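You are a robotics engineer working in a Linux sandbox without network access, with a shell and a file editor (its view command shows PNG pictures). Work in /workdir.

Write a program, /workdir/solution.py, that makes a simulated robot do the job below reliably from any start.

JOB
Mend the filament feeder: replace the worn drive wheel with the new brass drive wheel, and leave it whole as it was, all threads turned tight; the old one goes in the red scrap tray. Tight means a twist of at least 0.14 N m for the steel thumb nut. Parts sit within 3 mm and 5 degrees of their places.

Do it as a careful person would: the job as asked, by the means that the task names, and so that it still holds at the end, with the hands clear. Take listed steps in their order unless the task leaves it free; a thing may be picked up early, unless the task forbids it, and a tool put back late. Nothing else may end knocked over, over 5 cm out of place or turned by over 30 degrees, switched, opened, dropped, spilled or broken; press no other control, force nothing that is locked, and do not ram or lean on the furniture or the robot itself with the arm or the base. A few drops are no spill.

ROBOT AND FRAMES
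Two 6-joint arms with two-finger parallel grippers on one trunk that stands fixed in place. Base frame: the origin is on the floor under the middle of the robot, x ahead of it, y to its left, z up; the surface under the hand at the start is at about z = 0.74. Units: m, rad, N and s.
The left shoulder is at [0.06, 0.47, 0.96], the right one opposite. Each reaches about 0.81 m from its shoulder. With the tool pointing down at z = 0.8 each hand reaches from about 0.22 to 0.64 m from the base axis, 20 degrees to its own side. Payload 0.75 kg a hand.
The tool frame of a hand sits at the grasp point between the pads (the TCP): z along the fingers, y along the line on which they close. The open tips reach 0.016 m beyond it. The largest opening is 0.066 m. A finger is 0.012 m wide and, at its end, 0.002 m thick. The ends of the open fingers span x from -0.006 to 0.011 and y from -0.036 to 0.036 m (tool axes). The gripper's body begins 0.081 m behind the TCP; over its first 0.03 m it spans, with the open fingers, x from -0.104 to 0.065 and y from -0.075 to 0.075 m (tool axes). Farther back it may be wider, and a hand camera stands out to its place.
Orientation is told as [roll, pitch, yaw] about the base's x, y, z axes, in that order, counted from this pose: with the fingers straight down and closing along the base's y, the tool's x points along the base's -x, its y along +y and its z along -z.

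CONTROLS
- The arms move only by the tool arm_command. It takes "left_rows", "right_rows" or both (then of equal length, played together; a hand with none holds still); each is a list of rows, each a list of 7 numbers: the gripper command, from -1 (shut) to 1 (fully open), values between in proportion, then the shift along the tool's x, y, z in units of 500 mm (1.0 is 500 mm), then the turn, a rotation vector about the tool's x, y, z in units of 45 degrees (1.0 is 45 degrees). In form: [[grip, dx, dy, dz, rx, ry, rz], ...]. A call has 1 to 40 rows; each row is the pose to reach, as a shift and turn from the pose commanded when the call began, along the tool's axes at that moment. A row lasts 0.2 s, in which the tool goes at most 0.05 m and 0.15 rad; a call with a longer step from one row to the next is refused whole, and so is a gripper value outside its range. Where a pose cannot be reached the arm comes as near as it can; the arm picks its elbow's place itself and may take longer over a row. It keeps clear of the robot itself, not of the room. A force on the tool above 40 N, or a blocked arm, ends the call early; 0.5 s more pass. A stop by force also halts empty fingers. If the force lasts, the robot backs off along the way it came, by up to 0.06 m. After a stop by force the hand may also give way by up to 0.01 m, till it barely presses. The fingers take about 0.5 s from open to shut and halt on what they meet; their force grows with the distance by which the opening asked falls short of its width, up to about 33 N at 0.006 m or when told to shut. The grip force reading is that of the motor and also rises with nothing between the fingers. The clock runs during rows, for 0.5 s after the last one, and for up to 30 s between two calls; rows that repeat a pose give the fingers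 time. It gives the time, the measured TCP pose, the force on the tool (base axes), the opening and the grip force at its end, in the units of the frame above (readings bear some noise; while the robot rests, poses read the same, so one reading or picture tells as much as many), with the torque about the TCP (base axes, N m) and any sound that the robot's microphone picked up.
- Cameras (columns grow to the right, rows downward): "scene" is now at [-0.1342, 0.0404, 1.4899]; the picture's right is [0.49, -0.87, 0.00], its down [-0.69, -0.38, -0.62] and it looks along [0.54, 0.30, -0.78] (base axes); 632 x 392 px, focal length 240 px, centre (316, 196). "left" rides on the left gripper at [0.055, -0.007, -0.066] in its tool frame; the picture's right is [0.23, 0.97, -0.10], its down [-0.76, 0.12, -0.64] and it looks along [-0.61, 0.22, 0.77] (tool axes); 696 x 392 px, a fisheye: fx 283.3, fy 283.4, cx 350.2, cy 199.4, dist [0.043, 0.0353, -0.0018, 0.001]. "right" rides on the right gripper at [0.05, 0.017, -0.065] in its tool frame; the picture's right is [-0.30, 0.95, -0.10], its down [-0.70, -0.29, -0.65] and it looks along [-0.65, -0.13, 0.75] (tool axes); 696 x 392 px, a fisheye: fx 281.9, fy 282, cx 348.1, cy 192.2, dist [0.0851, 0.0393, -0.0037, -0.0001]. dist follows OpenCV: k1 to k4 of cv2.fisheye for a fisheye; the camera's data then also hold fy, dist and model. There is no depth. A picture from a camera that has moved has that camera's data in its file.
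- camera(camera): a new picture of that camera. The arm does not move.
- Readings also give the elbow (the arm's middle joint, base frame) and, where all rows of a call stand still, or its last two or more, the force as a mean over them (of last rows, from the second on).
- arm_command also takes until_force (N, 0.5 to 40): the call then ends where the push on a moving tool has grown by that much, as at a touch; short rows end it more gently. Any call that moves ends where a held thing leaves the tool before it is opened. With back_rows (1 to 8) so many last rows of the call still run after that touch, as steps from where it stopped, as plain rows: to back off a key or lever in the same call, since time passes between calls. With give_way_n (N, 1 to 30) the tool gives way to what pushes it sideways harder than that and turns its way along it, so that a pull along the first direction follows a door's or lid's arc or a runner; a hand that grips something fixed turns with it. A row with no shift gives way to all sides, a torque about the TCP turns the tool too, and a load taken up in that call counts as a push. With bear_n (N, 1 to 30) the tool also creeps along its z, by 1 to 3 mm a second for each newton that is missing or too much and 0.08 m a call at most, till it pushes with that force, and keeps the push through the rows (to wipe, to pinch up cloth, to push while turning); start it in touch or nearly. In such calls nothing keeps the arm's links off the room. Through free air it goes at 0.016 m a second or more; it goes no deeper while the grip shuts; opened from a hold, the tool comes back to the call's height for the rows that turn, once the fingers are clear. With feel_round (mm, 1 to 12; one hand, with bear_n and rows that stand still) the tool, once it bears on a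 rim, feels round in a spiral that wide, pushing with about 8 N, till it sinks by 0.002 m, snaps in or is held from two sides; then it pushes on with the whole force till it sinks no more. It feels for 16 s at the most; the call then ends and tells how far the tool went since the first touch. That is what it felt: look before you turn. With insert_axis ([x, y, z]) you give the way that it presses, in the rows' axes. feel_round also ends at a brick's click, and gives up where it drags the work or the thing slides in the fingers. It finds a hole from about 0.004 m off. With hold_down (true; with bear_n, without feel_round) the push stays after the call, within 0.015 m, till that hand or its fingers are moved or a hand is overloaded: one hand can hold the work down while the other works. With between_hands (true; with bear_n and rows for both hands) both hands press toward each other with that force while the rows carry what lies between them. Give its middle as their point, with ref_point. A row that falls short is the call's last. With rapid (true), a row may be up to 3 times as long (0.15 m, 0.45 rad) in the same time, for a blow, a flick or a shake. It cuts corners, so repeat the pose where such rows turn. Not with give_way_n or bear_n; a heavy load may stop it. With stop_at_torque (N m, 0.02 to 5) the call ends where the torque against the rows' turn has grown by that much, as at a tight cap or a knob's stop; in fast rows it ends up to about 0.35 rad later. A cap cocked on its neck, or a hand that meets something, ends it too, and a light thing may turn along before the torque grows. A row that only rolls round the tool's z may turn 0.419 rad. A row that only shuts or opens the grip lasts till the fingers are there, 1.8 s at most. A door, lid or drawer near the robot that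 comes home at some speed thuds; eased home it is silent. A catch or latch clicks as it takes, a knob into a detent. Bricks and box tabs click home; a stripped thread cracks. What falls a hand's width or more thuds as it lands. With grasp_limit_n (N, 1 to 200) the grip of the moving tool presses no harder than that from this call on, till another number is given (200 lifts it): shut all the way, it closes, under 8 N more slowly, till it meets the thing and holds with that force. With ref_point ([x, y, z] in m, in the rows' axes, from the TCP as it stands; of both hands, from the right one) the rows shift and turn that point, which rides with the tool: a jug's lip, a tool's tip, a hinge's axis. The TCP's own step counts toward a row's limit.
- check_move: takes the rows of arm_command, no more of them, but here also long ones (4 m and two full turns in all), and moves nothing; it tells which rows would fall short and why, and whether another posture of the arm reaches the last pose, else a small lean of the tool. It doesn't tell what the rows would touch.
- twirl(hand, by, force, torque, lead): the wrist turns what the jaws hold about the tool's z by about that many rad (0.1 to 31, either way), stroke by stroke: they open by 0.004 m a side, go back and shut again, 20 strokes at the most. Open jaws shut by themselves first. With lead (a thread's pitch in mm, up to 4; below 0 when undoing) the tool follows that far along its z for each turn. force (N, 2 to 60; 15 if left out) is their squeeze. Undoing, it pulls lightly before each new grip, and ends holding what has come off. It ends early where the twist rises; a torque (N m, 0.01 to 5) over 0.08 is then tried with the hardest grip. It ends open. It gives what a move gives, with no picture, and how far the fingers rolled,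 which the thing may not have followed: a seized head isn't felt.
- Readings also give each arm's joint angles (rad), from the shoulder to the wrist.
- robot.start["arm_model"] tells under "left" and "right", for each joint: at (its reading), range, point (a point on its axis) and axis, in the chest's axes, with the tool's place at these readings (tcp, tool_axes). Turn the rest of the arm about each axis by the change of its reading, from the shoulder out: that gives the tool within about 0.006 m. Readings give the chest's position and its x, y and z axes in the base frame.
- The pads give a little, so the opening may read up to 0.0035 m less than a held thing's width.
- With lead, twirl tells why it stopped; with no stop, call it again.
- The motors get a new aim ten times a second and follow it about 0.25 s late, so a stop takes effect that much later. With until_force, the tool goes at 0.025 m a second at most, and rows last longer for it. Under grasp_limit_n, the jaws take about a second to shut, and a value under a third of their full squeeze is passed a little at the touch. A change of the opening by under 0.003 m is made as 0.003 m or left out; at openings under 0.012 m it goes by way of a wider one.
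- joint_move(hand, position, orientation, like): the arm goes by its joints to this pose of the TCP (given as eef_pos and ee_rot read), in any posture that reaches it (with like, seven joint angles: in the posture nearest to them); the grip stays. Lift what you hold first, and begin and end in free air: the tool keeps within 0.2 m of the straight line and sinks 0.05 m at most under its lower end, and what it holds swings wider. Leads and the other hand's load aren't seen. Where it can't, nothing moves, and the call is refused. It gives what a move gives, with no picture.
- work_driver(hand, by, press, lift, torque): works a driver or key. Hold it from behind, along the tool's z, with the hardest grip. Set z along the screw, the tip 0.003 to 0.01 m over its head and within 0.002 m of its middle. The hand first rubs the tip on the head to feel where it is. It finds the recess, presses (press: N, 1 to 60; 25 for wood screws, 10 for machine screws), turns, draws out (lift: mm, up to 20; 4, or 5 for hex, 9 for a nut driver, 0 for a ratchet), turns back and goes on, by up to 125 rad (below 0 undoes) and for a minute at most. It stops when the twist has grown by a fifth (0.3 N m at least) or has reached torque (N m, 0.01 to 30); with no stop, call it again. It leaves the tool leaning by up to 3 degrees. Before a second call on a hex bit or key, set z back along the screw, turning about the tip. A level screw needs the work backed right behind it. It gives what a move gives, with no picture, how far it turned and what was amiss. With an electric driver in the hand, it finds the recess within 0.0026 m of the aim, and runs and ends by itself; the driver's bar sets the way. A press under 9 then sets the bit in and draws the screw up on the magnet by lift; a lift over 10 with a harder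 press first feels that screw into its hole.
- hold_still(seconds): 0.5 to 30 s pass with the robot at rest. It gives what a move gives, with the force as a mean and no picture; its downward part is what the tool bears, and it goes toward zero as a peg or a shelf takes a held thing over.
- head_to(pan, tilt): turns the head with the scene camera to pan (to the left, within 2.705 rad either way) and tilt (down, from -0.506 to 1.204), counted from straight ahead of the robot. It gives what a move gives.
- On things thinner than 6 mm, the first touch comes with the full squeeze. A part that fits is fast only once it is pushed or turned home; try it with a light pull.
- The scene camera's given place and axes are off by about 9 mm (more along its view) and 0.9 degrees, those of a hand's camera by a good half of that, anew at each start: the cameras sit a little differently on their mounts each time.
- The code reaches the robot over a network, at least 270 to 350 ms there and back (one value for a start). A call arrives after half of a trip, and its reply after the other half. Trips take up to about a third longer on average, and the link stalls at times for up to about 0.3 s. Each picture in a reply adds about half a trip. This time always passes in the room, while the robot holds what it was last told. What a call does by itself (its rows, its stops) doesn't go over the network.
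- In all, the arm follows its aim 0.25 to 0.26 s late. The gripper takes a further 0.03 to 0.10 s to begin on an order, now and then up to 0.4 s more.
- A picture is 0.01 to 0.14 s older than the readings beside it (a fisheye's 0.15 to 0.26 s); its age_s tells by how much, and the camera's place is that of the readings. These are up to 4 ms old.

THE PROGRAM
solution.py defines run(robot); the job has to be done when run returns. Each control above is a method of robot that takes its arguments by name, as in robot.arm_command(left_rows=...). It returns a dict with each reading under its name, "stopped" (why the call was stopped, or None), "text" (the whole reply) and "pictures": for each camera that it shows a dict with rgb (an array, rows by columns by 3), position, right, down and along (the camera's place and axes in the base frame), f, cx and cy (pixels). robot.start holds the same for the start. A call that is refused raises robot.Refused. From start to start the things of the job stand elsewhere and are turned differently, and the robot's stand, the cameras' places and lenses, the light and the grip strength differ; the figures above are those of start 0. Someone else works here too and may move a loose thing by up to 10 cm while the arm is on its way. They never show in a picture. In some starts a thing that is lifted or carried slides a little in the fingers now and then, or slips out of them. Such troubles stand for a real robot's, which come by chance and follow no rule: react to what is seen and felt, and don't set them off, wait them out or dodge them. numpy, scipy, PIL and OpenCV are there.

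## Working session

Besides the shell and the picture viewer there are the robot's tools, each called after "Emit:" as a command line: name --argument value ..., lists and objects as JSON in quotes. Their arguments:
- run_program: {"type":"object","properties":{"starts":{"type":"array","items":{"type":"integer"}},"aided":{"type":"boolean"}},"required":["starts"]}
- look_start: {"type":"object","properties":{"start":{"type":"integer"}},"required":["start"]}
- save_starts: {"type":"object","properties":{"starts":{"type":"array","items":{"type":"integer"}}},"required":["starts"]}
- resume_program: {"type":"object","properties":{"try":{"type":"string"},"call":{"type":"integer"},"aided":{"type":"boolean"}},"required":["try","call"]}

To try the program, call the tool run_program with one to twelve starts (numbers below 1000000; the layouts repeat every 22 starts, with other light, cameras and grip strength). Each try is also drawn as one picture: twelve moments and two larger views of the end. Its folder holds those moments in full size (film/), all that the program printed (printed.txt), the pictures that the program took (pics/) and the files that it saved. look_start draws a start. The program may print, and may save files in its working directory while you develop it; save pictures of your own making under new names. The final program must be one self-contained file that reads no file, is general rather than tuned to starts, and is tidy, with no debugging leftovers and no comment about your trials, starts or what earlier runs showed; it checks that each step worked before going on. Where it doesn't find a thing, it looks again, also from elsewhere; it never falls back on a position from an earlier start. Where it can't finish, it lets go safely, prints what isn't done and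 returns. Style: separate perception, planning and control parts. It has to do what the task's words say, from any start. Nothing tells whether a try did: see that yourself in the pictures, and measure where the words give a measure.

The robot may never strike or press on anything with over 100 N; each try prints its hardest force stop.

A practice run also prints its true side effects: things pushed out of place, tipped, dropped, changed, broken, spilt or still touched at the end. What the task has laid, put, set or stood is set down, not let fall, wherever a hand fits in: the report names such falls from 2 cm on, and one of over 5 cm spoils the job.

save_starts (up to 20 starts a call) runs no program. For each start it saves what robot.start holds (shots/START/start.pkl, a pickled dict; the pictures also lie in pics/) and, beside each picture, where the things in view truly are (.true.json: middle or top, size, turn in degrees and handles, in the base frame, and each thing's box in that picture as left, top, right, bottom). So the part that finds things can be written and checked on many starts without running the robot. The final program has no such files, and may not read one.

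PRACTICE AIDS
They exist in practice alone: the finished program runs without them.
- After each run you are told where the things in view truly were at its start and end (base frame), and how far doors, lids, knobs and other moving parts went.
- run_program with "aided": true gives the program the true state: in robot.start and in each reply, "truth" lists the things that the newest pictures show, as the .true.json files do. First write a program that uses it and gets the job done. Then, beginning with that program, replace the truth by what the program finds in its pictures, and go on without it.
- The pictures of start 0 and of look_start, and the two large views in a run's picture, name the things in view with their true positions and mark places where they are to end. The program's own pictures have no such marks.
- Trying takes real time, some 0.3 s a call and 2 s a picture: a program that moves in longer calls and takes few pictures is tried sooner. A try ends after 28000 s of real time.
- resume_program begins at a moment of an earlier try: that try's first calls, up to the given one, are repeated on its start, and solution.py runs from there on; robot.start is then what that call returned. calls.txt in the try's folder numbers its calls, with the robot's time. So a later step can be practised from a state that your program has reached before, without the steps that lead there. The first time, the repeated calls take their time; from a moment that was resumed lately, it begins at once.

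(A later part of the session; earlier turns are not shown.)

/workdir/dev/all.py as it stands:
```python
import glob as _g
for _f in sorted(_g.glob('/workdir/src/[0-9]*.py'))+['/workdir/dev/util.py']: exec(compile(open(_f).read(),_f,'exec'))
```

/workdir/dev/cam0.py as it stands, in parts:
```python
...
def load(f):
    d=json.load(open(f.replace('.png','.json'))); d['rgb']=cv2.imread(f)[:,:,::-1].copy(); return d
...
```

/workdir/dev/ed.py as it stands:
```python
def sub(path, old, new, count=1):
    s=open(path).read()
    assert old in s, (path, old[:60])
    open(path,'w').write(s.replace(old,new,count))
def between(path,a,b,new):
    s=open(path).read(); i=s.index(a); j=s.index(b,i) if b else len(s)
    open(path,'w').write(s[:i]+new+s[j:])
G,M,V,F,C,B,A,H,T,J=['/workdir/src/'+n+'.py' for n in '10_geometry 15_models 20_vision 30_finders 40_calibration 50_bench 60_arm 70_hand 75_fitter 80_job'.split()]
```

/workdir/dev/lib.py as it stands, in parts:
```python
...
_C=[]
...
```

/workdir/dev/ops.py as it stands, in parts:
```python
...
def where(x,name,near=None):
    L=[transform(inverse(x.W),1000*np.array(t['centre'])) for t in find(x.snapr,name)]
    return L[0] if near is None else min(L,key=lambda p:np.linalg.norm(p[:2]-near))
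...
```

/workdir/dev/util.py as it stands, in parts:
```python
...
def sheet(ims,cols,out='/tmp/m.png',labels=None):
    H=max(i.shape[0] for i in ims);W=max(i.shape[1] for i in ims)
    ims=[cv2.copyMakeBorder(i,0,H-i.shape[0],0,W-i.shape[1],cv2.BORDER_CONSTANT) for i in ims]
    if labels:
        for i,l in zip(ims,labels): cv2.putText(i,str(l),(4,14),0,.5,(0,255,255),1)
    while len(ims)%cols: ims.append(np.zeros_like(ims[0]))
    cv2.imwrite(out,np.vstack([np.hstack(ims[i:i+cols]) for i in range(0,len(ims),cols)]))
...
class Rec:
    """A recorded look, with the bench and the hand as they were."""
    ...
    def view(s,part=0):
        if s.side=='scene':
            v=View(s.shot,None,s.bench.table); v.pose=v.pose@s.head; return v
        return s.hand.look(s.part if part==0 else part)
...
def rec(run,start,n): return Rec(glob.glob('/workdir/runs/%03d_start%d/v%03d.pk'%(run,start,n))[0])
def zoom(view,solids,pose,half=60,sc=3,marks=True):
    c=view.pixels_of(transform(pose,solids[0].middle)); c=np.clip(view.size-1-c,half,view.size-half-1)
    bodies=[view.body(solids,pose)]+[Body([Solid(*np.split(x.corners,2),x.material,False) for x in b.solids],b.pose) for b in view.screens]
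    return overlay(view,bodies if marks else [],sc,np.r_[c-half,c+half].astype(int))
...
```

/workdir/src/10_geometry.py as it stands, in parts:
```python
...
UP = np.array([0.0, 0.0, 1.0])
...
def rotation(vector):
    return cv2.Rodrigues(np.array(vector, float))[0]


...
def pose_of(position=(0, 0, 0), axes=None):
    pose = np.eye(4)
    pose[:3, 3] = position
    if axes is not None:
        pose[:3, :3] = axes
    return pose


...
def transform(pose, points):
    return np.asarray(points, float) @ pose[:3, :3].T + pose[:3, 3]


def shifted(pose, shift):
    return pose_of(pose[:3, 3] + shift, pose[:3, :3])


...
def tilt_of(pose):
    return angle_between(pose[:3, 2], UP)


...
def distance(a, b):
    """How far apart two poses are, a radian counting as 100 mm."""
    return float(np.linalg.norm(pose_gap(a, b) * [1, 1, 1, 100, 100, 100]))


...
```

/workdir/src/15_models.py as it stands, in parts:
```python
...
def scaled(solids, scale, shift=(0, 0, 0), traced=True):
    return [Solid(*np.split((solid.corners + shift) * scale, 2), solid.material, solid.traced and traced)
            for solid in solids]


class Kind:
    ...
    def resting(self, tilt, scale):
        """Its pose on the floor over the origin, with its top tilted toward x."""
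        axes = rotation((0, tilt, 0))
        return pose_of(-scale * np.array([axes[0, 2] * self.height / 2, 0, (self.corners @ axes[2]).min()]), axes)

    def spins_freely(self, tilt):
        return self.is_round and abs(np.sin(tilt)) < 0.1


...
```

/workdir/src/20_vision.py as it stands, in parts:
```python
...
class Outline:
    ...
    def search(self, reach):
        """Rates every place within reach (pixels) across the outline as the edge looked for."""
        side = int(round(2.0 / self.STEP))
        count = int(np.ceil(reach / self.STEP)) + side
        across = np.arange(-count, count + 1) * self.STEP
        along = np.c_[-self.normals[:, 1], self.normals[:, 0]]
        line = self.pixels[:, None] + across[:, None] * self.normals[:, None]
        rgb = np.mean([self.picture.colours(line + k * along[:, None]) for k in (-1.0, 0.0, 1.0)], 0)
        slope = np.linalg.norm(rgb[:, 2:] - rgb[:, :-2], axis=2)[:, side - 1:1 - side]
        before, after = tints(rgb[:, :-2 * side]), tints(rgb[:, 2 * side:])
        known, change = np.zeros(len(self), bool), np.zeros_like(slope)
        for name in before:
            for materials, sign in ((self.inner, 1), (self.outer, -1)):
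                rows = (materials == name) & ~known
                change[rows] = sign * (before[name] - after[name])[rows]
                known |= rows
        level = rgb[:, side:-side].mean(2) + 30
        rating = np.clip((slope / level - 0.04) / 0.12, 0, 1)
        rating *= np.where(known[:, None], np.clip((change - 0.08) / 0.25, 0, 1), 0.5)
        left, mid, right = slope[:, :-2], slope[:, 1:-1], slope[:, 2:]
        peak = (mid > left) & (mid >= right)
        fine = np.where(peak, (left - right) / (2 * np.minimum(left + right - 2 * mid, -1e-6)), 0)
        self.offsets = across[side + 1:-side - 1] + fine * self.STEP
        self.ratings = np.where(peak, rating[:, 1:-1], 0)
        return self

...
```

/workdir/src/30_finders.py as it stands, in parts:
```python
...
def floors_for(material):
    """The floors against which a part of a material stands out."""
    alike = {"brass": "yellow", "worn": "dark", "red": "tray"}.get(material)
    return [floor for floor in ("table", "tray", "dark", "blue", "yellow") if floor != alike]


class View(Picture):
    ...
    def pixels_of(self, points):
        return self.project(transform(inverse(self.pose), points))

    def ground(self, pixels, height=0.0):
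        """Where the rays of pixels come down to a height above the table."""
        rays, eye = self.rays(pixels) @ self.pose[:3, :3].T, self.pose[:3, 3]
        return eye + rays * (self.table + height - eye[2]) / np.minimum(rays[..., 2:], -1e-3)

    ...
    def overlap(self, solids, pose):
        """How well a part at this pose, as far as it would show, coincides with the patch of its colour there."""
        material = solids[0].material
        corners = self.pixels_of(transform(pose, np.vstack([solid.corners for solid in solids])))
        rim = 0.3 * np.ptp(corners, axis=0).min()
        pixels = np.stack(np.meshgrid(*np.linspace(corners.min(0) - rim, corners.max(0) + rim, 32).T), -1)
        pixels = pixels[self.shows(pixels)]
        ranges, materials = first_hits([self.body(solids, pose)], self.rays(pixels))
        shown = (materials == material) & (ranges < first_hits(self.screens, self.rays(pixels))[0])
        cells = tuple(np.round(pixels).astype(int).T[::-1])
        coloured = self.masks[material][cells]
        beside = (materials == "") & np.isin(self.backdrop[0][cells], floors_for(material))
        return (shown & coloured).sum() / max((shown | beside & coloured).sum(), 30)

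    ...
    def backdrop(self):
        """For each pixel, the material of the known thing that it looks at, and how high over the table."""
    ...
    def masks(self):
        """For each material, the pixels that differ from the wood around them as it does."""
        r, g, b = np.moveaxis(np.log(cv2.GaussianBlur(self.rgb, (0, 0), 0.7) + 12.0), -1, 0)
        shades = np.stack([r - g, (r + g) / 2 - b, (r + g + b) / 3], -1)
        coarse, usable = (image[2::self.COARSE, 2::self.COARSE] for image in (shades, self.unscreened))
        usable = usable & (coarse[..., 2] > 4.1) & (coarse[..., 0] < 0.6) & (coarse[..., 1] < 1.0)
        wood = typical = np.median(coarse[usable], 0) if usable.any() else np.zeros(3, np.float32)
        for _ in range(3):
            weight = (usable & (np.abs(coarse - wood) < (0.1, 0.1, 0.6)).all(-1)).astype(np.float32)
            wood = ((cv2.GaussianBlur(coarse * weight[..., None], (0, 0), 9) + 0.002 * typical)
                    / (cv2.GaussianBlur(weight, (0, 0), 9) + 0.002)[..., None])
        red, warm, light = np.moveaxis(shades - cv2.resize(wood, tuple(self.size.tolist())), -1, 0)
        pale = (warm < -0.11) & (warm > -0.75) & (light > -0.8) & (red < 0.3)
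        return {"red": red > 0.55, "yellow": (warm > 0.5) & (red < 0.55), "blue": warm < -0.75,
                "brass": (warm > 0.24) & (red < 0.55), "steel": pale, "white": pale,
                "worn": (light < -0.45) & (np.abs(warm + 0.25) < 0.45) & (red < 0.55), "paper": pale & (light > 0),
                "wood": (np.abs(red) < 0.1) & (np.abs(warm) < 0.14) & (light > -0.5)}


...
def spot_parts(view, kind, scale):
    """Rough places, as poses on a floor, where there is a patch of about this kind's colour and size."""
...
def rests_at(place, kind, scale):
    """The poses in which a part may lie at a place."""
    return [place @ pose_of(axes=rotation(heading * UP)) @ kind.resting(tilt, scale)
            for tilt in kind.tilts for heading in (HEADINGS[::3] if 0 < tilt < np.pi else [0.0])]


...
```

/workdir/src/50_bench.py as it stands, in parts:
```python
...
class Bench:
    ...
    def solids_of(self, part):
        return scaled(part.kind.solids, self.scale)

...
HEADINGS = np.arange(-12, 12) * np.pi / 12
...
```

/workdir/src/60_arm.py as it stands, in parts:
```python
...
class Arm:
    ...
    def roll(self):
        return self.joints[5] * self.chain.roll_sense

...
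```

View /tmp/m.png

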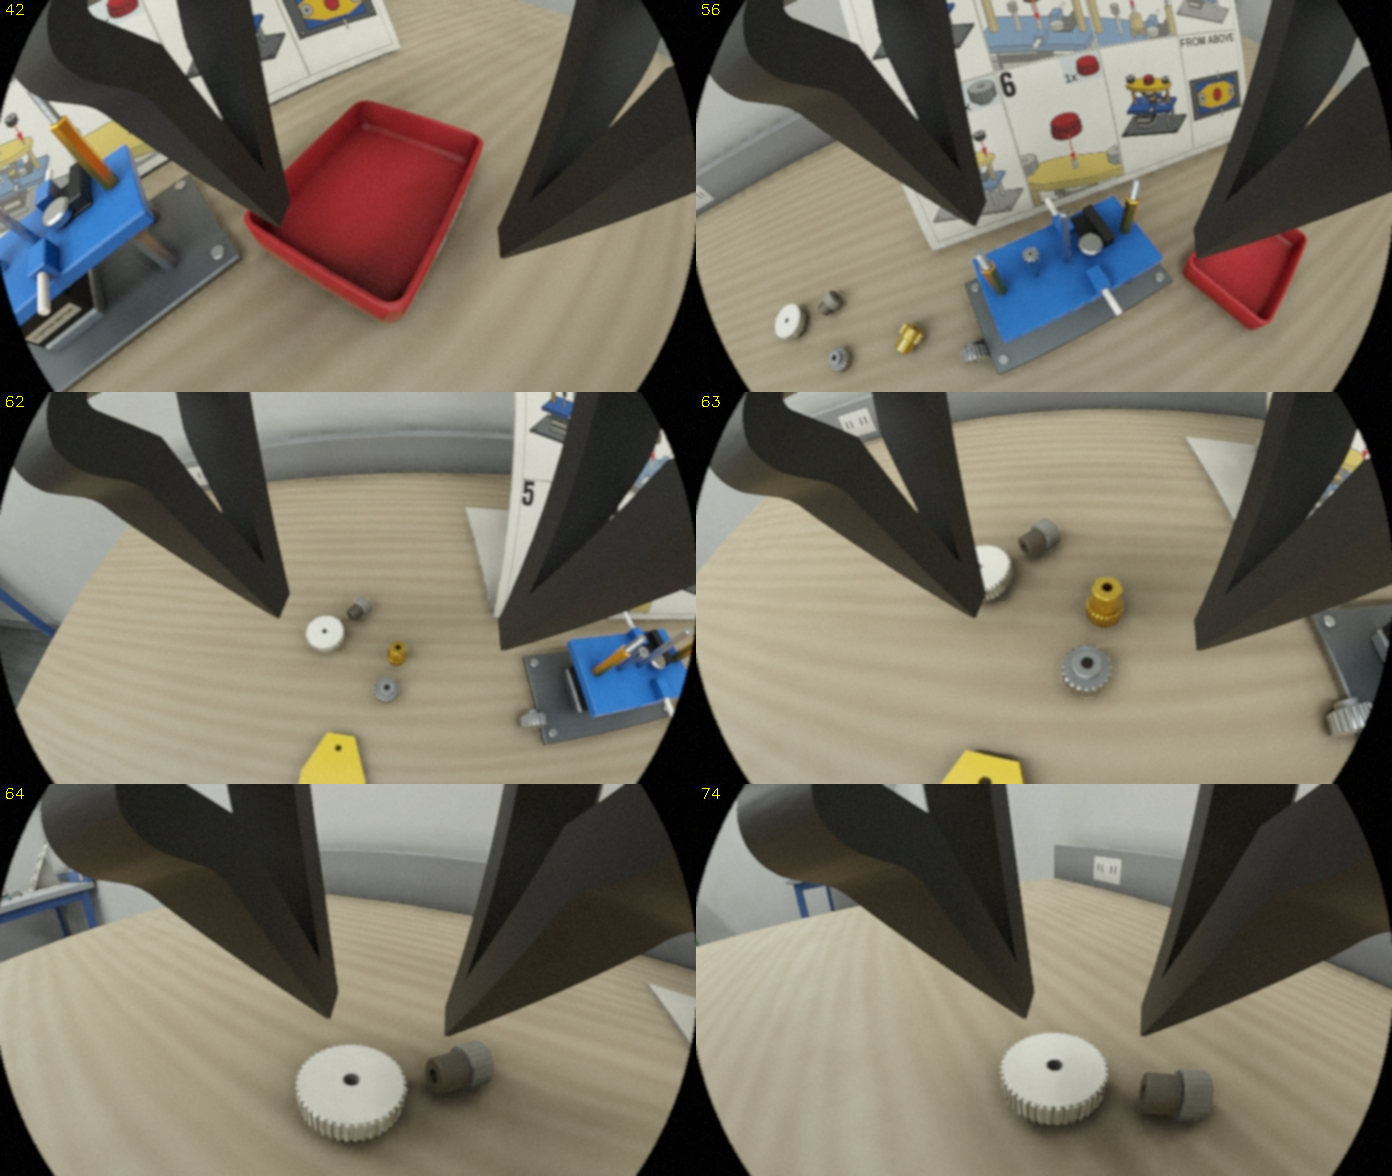

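```bash
cd /workdir && cat > /tmp/a.py <<'E'
exec(open('dev/all.py').read())
for n in (30,42,62,63,64):
    r=rec(26,0,n); print(n,r.truth and [(t['name'],np.round(t['centre'],3).tolist(),t['tilt']) for t in r.truth])
print(rec(26,4,27).truth[:2])
for s in (0,2,4,8):
    fs=sorted(glob.glob('runs/026_start%d/v*.pk'%s))
    print(s,''.join('x' if pickle.load(open(f,'rb'))['truth'] else '.' for f in fs))
E
python /tmp/a.py | cut -c1-900; ls runs/026_start0/pics | head -5;  ls runs/026_start0/pics | wc -l
```

```text
30 []
000_left.json
000_left.png
000_right.json
000_right.png
000_scene.json
610Traceback (most recent call last):
  File "/tmp/a.py", line 3, in <module>
    r=rec(26,0,n); print(n,r.truth and [(t['name'],np.round(t['centre'],3).tolist(),t['tilt']) for t in r.truth])
                                                            ~^^^^^^^^^^
KeyError: 'centre'
```

```bash
cd /workdir && cat > /tmp/a.py <<'E'
exec(open('dev/all.py').read())
for n in (42,62,63,64):
    r=rec(26,0,n); print(n,r.truth)
print(rec(26,4,27).truth[:2])
for s in (0,2,4,8):
    fs=sorted(glob.glob('runs/026_start%d/v*.pk'%s))
    print(s,''.join(str(min(9,len(pickle.load(open(f,'rb'))['truth'] or []))) for f in fs))
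E
python /tmp/a.py | cut -c1-700
```

```text
42 [{'name': 'white gear', 'centre': [0.556, 0.452, 0.748], 'size': [0.035, 0.035, 0.016], 'yaw': -15.0, 'tilt': 0, 'foot_top_z': [0.74, 0.756]}, {'name': 'feeder cover', 'centre': [0.368, 0.474, 0.744], 'size': [0.118, 0.05, 0.008], 'yaw': -1.0, 'tilt': 0, 'foot_top_z': [0.74, 0.748]}, {'name': 'steel thumb nut', 'centre': [0.449, 0.314, 0.75], 'size': [0.021, 0.021, 0.014], 'yaw': 93.0, 'tilt': 90, 'foot_top_z': [0.737, 0.764]}, {'name': 'scrap', 'top': [0.434, 0.068, 0.744], 'size': [0.105, 0.078], 'yaw': -68.0}, {'name': 'red scrap tray', 'centre': [0.434, 0.068, 0.752], 'size': [0.111, 0.084, 0.025], 'yaw': -68.0, 'tilt': 0, 'foot_top_z': [0.74, 0.765]}, {'name': 'leaflet', 'centre': [0
62 []
63 []
64 []
[{'name': 'brass drive wheel', 'centre': [0.349, 0.005, 0.744], 'size': [0.018, 0.018, 0.022], 'yaw': -87.0, 'tilt': 0, 'foot_top_z': [0.733, 0.755]}, {'name': 'white gear', 'centre': [0.316, 0.311, 0.741], 'size': [0.035, 0.035, 0.016], 'yaw': -46.0, 'tilt': 0, 'foot_top_z': [0.733, 0.749]}]
0 99665888889898877876789899999000000708000060000999998000000000000000000000000000000000000000000000000000000000000000000000000000000000000000000000000000000000000000000000000000000000000000000000000000000000000000000000000000006878996878888796879587968789869789689989753399997989779989789998865989999888
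2 99777888889998988888999999890000000000090000000000000000000000000000000000000800000080000000000
4 988888888899988898989999999999999800000000000000000000000000000000000000000000000000000000000000000000000000000000000000000000000000000000
8 776668888898988888988999990000000000000000000000000000000000000000000000000000000000000000000000000000000000000000000000000000000000000000000000000000000000000
```

```bash
cd /workdir && f() { sed -n $2p runs/026_start$1/log.txt | grep -v "gripped" | sed 's/  */ /g' | cut -c1-190; }; f 2 269,275; f 2 280,286;  f 2 291,310; f 2 497,510; f 0 720,729; f 0 931,946
```

```text
STEP drop ['thumb nut'] call 339
 look 40 left call 341 t 819 
 maybe [[610.0, 383.0, 742.0], [556.0, 413.0, 742.0], [501.0, 350.0, 742.0]]
 look 41 left call 343 t 822 
 cand [621. 352. 742.] t0 s0.44/12 c0.80 | [624. 354. 747.] t47 s0.33/11 c0.85 | [616. 351. 747.] t47 s0.46/13 c0.61
 fetch loose tilt 0.00 lean 0.00
MISHAP no hand gets at the place of the thumb nut call 343
STEP drop ['thumb nut'] call 348
 look 42 left call 350 t 838 
 maybe [[555.0, 413.0, 742.0], [609.0, 401.0, 742.0], [501.0, 349.0, 742.0]]
 look 43 left call 352 t 841 
 cand [627. 390. 752.] t90 s0.38/12 c0.80 | [622. 394. 747.] t47 s0.36/13 c0.80 | [625. 398. 752.] t90 s0.39/13 c0.75
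 fetch loose tilt 1.57 lean 0.70
MISHAP no hand gets at the place of the thumb nut call 352
STEP drop ['white gear'] call 357
 look 44 left call 359 t 856 
 maybe [[439.0, 348.0, 742.0], [453.0, 189.0, 742.0], [452.0, 192.0, 747.0], [611.0, 339.0, 742.0]]
 look 45 left call 361 t 859 
 cand [438. 339. 759.] t146 s0.96/112 c0.79 | [439. 344. 759.] t146 s0.85/99 c0.79 | [440. 344. 759.] t146 s0.75/84 c0.79
 fetch loose tilt 2.55 lean 0.70
 look 46 left call 364 t 866 
 cand *[438. 339. 758.] t146 s0.93/103 c0.77 | [438. 339. 759.] t146 s0.90/99 c0.77 | [443. 342. 759.] t146 s0.58/75 c0.69
 settle 3 True [ 0.6 -1.3 3.2] [-5. -0. 2.]
 settle 4 False [-0.1 -0.9 -4.7] [29. -5. -7.]
 closing white gear [0.11 1.17 4.53] lean 0.70 roll -0.51 slack 92
MISHAP the fingers did not get down beside the white gear call 372
STEP drop ['white gear'] call 375
 fetch loose tilt 2.55 lean 0.70
 look 47 left call 378 t 891 
 cand *[438. 339. 758.] t146 s0.94/107 c0.77 | [438. 339. 758.] t146 s0.85/98 c0.77 | [437. 342. 759.] t146 s0.61/68 c0.75
 settle 3 True [0.7 0.5 2.9] [ 2. -2. 4.]
 settle 4 False [-0.5 0.5 -3.7] [ 4. -8. -2.]
 closing white gear [ 0.58 -0.42 3.63] lean 0.70 roll -0.53 slack 92
MISHAP the fingers did not get down beside the white gear call 386
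STEP drop ['worn drive wheel'] call 629
 look 87 left call 631 t 1528 
 maybe [[425.0, 381.0, 742.0], [545.0, 409.0, 742.0]]
 look 88 left call 633 t 1532 
 cand [548. 419. 752.] t99 s0.70/19 c0.40 | [549. 398. 752.] t99 s0.66/19 c0.35 | [541. 402. 752.] t99 s0.65/33 c0.31
 fetch loose tilt 1.72 lean 0.70
 look 89 left call 636 t 1539 
 cand [429. 288. 752.] t99 s0.00/0 c0.96 | [451. 288. 752.] t99 s0.00/0 c0.96 | [432. 295. 752.] t99 s0.00/0 c0.95
 look 90 left call 639 t 1546 
 maybe [[476.0, 195.0, 794.0], [534.0, 180.0, 742.0], [504.0, 175.0, 794.0], [503.0, 186.0, 803.0]]
 look 91 left call 641 t 1554 
 cand [504. 133. 804.] t99 s0.59/16 c0.84 | [516. 147. 804.] t99 s0.67/22 c0.70 | [512. 146. 804.] t99 s0.60/15 c0.70
 fetch loose tilt 1.72 lean 0.70
MISHAP no hand gets at the place of the worn drive wheel call 641
 cand [804. 612. 745.] t47 s0.21/4 c0.76 | [810. 595. 745.] t47 s0.14/3 c0.76 | [801. 600. 741.] t0 s0.28/5 c0.63
 look 224 left call 821 t 1809 
 cand [513. 517. 745.] t47 s0.57/12 c0.86 | [515. 512. 745.] t47 s0.57/13 c0.83 | [516. 512. 751.] t90 s0.46/11 c0.85
 fetch loose tilt 0.82 lean 0.41
 look 225 left call 824 t 1817 
 cand *[512. 515. 745.] t47 s0.38/20 c0.52 | [520. 513. 745.] t47 s0.19/12 c0.44 | [512. 505. 741.] t0 s0.22/17 c0.39
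 settle 2 True [-0.7 0.1 -0.3] [ 1. 4. -1.]
 settle 4 False [-5. 3.5 -5.5] [ 5. 16. 3.]
 closing thumb nut [ 4.78 -3.42 5.48] lean 0.41 roll -1.32 slack 211
MISHAP the fingers did not get down beside the thumb nut call 831
STEP drop ['brass drive wheel'] call 1062
 look 293 left call 1064 t 2400 true [531. 470. 750.] tilt 99
 maybe [[529.0, 469.0, 741.0], [398.0, 492.0, 741.0]]
 look 294 left call 1066 t 2403 true [531. 470. 750.] tilt 99
 cand [536. 462. 751.] t99 s0.47/22 c0.79 | [532. 459. 751.] t99 s0.48/23 c0.76 | [518. 478. 751.] t99 s0.33/19 c0.60
 fetch loose tilt 1.72 lean 0.70
 look 295 left call 1069 t 2413 true [531. 470. 750.] tilt 99
 cand *[533. 461. 750.] t99 s0.94/91 c0.96 | [533. 461. 750.] t99 s0.93/90 c0.96 | [527. 472. 740.] t0 s0.43/41 c0.76
 fetch loose tilt 1.72 lean 0.70
 look 296 left call 1072 t 2425 true [531. 470. 750.] tilt 99
 cand *[536. 461. 750.] t99 s0.51/26 c0.85 | [536. 461. 751.] t99 s0.50/25 c0.83 | [519. 477. 751.] t99 s0.37/19 c0.68
 settle 2 True [-0.9 -1.3 0.4] [-6. 3. 0.]
 settle 4 False [-4.4 -5.7 -6.4] [ -1. 16. -12.]
 closing brass drive wheel [4.23 5.63 6.3 ] lean 0.70 roll -0.93 slack 189
MISHAP the fingers did not get down beside the brass drive wheel call 1079
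STEP drop ['brass drive wheel'] call 1082
```

```bash
cd /workdir && for f in runs/01[5-9]_start*/log.txt runs/02[0-6]_start*/log.txt; do awk -v f=$f '/^STEP/{s=$0} /MISHAP.*(left the tool|slipped)/{print substr(f,6,12), s, "| prev:", substr(p2,1,40), "|", substr(p1,1,60)} !/MISHAP|TEXT|settle/{p2=p1; p1=$0}' $f; done | sed 's/  */ /g; s/STOPPED stopped in//; s/(left hand): the held.*//' | cut -c1-150
```

```text
021_start1/l STEP scrap ['worn drive wheel'] call 154 | prev: pull 7 5.6 [ 3.1 -1.7 -3.7] gap 12.3 |  row 17 
021_start10/ STEP lay_aside ['thumb nut'] call 156 | prev: pull 7 0.6 [-2.3 1.2 -4.1] gap 18.5 |  row 1 
021_start10/ STEP lay_aside ['thumb nut'] call 202 | prev: stroke [-0.4 0.93 6.62] [-3.3 4. |  row 4 
021_start10/ STEP lay_aside ['thumb nut'] call 227 | prev: stroke [0.87 1.51 7.84] [ 0.4 0.6 -0. |  row 3 
021_start10/ STEP lay_aside ['thumb nut'] call 246 | prev: stroke [-0.23 1.42 8.8 ] [ 2.3 -3.1 |  row 4 
021_start11/ STEP lay_aside ['thumb nut'] call 158 | prev: straddle lean 0.060 roll 2.68 |  row 10 
021_start11/ STEP lay_aside ['thumb nut'] call 175 | prev: stroke [-0.76 -0.5 7.49] [-6.8 5. |  row 4 
021_start11/ STEP lay_aside ['thumb nut'] call 225 | prev: stroke [-0. 0.66 7.63] [ 3. -2.3 |  row 7 
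021_start3/l STEP lay_aside ['thumb nut'] call 81 | prev: stroke [2.25 0.01 7.07] [ 5.8 -6. 0. |  row 14 
021_start3/l STEP lay_aside ['thumb nut'] call 104 | prev: stroke [ 2.56 -0.26 8.23] [ 1.3 -2.1 |  row 9 
021_start6/l STEP install ['cover'] call 267 | prev: gripped cover gap 46.0 [ 0.08 0.02 -0 |  row 6 
021_start6/l STEP install ['cover'] call 278 | prev: gripped cover gap 46.0 [ 0.67 -0.67 -0 |  row 6 
021_start6/l STEP install ['cover'] call 296 | prev: gripped cover gap 46.0 [ 0.64 -0.38 0 |  row 5 
021_start6/l STEP install ['cover'] call 313 | prev: gripped cover gap 46.0 [ 0.34 -0.14 0 |  row 20 
021_start7/l STEP lay_aside ['thumb nut'] call 154 | prev: stroke [ 0.54 -0.67 6.89] [-5.3 4.2 |  row 3 
021_start7/l STEP lay_aside ['thumb nut'] call 243 | prev: stroke [ 0.86 1.54 10.39] [-5.6 6.7 |  row 6 
021_start9/l STEP lay_aside ['thumb nut'] call 168 | prev: stroke [-0.38 2.83 8.25] [ 5.8 -5.6 |  row 4 
021_start9/l STEP lay_aside ['thumb nut'] call 186 | prev: straddle lean 0.140 roll 2.70 |  row 4 
021_start9/l STEP lay_aside ['thumb nut'] call 203 | prev: straddle lean 0.140 roll 2.69 |  row 4 
025_start7/l STEP install ['cover'] call 321 | prev: gripped cover gap 46.7 [-0.57 0.36 -0 |  row 7 
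025_start9/l STEP install ['brass drive wheel'] call 326 | prev: gripped brass drive wheel gap 11.8 [0. |  row 5 
025_start9/l STEP install ['cover'] call 528 | prev: gripped cover gap 46.0 [-0.42 0.05 0 |  row 5 
026_start0/l STEP drop ['brass drive wheel'] call 254 | prev: gripped brass drive wheel gap 12.8 [-0 |  row 15 
026_start0/l STEP drop ['thumb nut'] call 967 | prev: hold [array([ 0.1, 0. , -0. , 0.7, |  row 5 
```

```bash
cd /workdir && cat > /tmp/e.py <<'E'
exec(open('dev/ed.py').read())
between(F,'def rests_at(','def free_room',
'''def likely_rests(view, kind, scale, place):
    """For each tilt of a part near a place, the poses in which it would best cover the patch of its colour."""
    solids, height = scaled(kind.solids, scale), place[2, 3] - view.table + scale * kind.height / 2
    ball = transform(place, scale * (kind.height / 2 * UP + 1.5 * kind.radius * np.vstack([np.eye(3), -np.eye(3)])))
    half = int(np.ptp(view.pixels_of(ball), axis=0).max() / 2) + 3
    middle = np.round(view.pixels_of(ball).mean(0))
    votes = np.where(view.masks[kind.material], 1.0, -1.0) * np.isin(view.backdrop[0], floors_for(kind.material))
    votes = cv2.warpAffine(votes.astype(np.float32), np.c_[np.eye(2), 2 * half - middle], (4 * half + 1,) * 2)
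    rests = []
    for tilt in kind.tilts:
        options = []
        for heading in HEADINGS if 0 < tilt < np.pi else [0.0]:
            pose = place @ pose_of(axes=rotation(heading * UP)) @ kind.resting(tilt, scale)
            shape = np.zeros((2 * half + 1,) * 2, np.float32)
            for solid in solids:
                pixels = view.pixels_of(transform(pose, solid.corners)) - middle + half
                cv2.fillConvexPoly(shape, cv2.convexHull(np.round(16 * pixels).astype(np.int32)), 1.0, shift=4)
            _, cover, _, corner = cv2.minMaxLoc(cv2.matchTemplate(votes, shape, cv2.TM_CCORR))
            ends = view.ground([middle, middle + corner - half], height)
            options.append((cover, shifted(pose, ends[1] - ends[0])))
        first = int(np.argmax([cover for cover, _ in options]))
        opposite = np.roll(np.arange(len(options)), -first)[len(options) // 4 + 1:3 * len(options) // 4]
        rests += [options[first][1]] + [options[i][1] for i in sorted(opposite, key=lambda i: options[i][0])[-1:]]
    return rests


def find_part(view, kind, scale, places, expected=None):
    """The pose of a part in a close view, at rest at one of the places or about as expected, or None."""
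    solids, middle, best = scaled(kind.solids, scale), scale * kind.height / 2 * UP, (1.05, None)
    guesses = [rest for place in places for rest in likely_rests(view, kind, scale, place)]
    for guess in guesses + ([] if expected is None else [expected]):
        spin = 0.003 if kind.spins_freely(tilt_of(guess)) else 0.3
        fit = view.fit(solids, guess, (10, 10, 0.5), (0.003, 0.003, spin), 16 if guess is expected else 8, middle)
        coloured = view.overlap(solids, fit.placed)
        score = fit.support + coloured + 0.15 * (guess is expected)
        cand(kind, guess, fit, coloured, guess is expected)  #dev
        if score > best[0] and fit.support > 0.25 and fit.count >= 10:
            best = (score, fit.placed)
    cand(kind)  #dev
    return best[1]


''')
E
python /tmp/e.py
cat > dev/tfind.py <<'E'
# every kind in every close view of the drop runs: list the candidates
exec(open('dev/all.py').read())
VERBOSE=False
out=[]; _C=[]
def cand(kind,guess=None,fit=None,col=None,exp=None):
    if fit is not None: _C.append((fit.support,fit.count,col,round(np.degrees(tilt_of(guess))),fit.placed,guess))
for f in sorted(glob.glob(sys.argv[1])):
    d=pickle.load(open(f,'rb'))
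    if d['side']=='scene' or d['held'] is not None or d['without'] is None or d['parts'][d['without']][0]=='feeder': continue
    r=Rec(f)
    if r.tool[2,3]>r.bench.table+135: continue
    if any(o['f'][:-7]==f[:-7] and o['kind']==r.part.kind.name and distance(o['tool'],r.tool)<6 for o in out): continue
    v=r.view(); k=r.bench.scale
    for pl in spot_parts(v,r.part.kind,k):
        if np.linalg.norm(pl[:3,3]-v.pose[:3,3])>230: continue
        _C.clear(); find_part(v,r.part.kind,k,[pl])
        out.append(dict(f=f,kind=r.part.kind.name,tool=r.tool,place=pl,c=sorted(_C,key=lambda c:-c[0]-c[2])))
pickle.dump(out,open(sys.argv[2],'wb')); print(len(out))
E
(time python dev/tfind.py 'runs/026_start0/v*.pk' /tmp/f0.pk) 2>&1 | grep -v "^$\|user\|sys" & (python dev/tfind.py 'runs/026_start[248]/v*.pk' /tmp/f1.pk); wait
```

```text
119
real	0m19.743s
265
```

```bash
cd /workdir && cat > dev/vfind.py <<'E'
exec(open('dev/all.py').read())
VERBOSE=False
out=pickle.load(open('/tmp/f0.pk','rb'))+pickle.load(open('/tmp/f1.pk','rb'))
out=[o for o in out if sys.argv[1] in o['kind'] and o['c'] and float(sys.argv[2])<o['c'][0][0]+o['c'][0][2]<float(sys.argv[3])]
out.sort(key=lambda o:-o['c'][0][0]-o['c'][0][2]); print(len(out))
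if len(out)>48: out=[out[int(i)] for i in np.linspace(0,len(out)-1,48)]
ims=[]
for o in out:
    r=Rec(o['f']); c=o['c'][0]
    im=zoom(r.view(),r.bench.solids_of(r.part),c[4],56,3); im=cv2.resize(im,(170,170),interpolation=cv2.INTER_AREA)
    cv2.putText(im,'%.2f/%d c%.2f t%d'%c[:4],(2,12),0,.42,(0,255,255),1); cv2.putText(im,o['f'].split('start')[1][:-3],(2,165),0,.42,(255,255,0),1); ims.append(im)
sheet(ims,8)
E
python dev/vfind.py nut 0.9 2.1
```

```text
82
```

View /tmp/m.png

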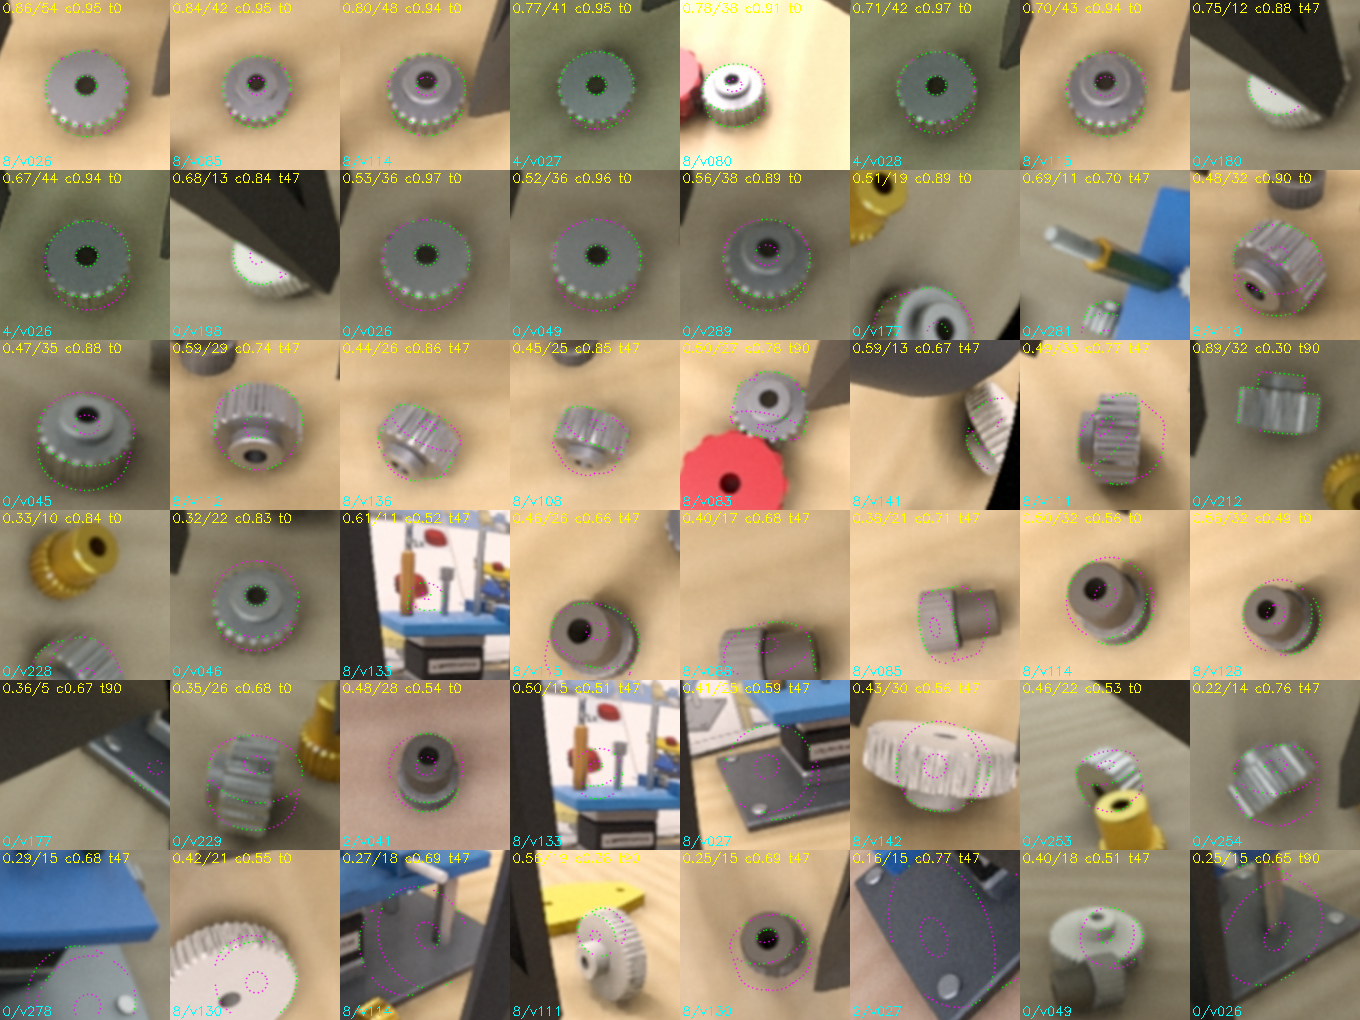

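```bash
cd /workdir && cat > /tmp/e.py <<'E'
exec(open('dev/ed.py').read())
sub(F,'''shown = (materials == material) & (ranges''','''shown = (materials != "hole") & (ranges''')
sub(F,'''        pale = (warm < -0.11) & (warm > -0.75) & (light > -0.8) & (red < 0.3)
''','''        pale = (warm < -0.11) & (warm > -0.75) & (light > -0.8) & (red < 0.3)
        dull = (light < -0.45) & (np.abs(warm + 0.25) < 0.45) & (red < 0.55)
        base = self.backdrop[0] == "dark"
        if base.any():
            pale &= ~base | (light > np.median(light[base]) + 0.25)
''')
sub(F,'''"worn": (light < -0.45) & (np.abs(warm + 0.25) < 0.45) & (red < 0.55), "paper": pale & (light > 0),''','''"worn": dull | pale & (light < 0), "paper": pale & (light > 0),''')
sub(V,'''        rating = np.clip((slope / level - 0.04) / 0.12, 0, 1)
''','''        rating = np.clip((slope / level + 0.25 * np.abs(before["yellow"] - after["yellow"]) - 0.045) / 0.12, 0, 1)
''')
E
python /tmp/e.py; cat > dev/tf.sh <<'E'
cd /workdir; python dev/tfind.py 'runs/026_start0/v*.pk' /tmp/f0.pk & python dev/tfind.py 'runs/026_start[248]/v*.pk' /tmp/f1.pk; wait
E
bash dev/tf.sh; python dev/vfind.py nut 1.0 2.1
```

```text
122
188
90
```

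View /tmp/m.png

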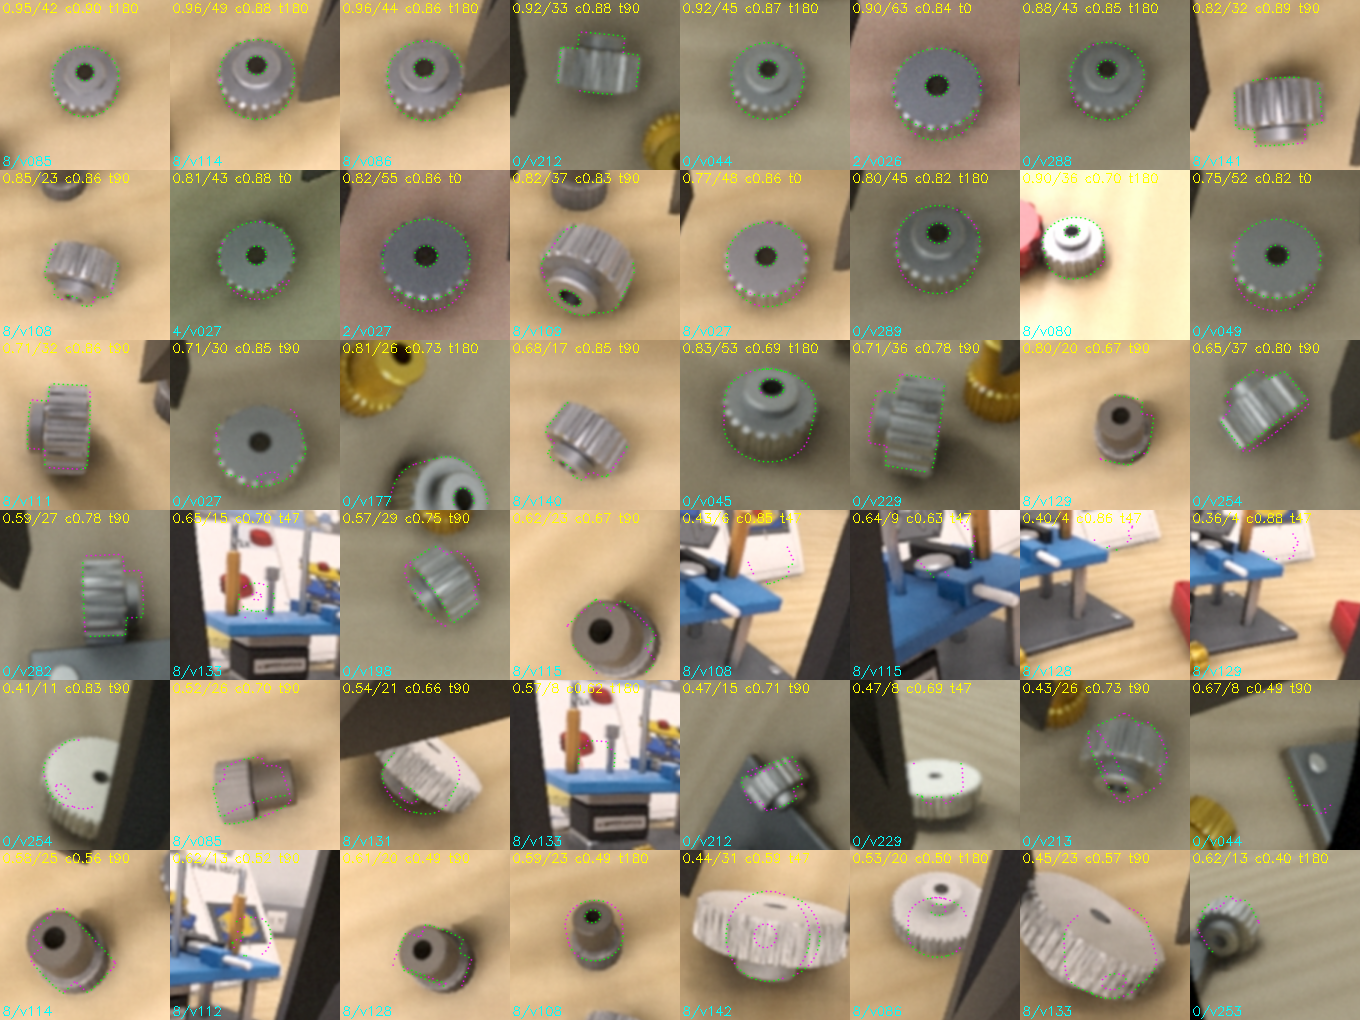

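```bash
cd /workdir && sed -i 's/_C.append((fit.support,fit.count/_C.append((fit.support*fit.count\/(fit.count+12),fit.count/' dev/tfind.py && bash dev/tf.sh >/dev/null; python dev/vfind.py drive 0.8 2.1; cp /tmp/m.png /tmp/m1.png;  python dev/vfind.py gear 0.75 2.1; cp /tmp/m.png /tmp/m2.png; python dev/vfind.py hand 0.7 2.1; python -c "
import cv2,numpy as np
cv2.imwrite('/tmp/m2.png',np.vstack([cv2.imread('/tmp/m2.png'),cv2.imread('/tmp/m.png')]))"
```

```text
89
28
16
```

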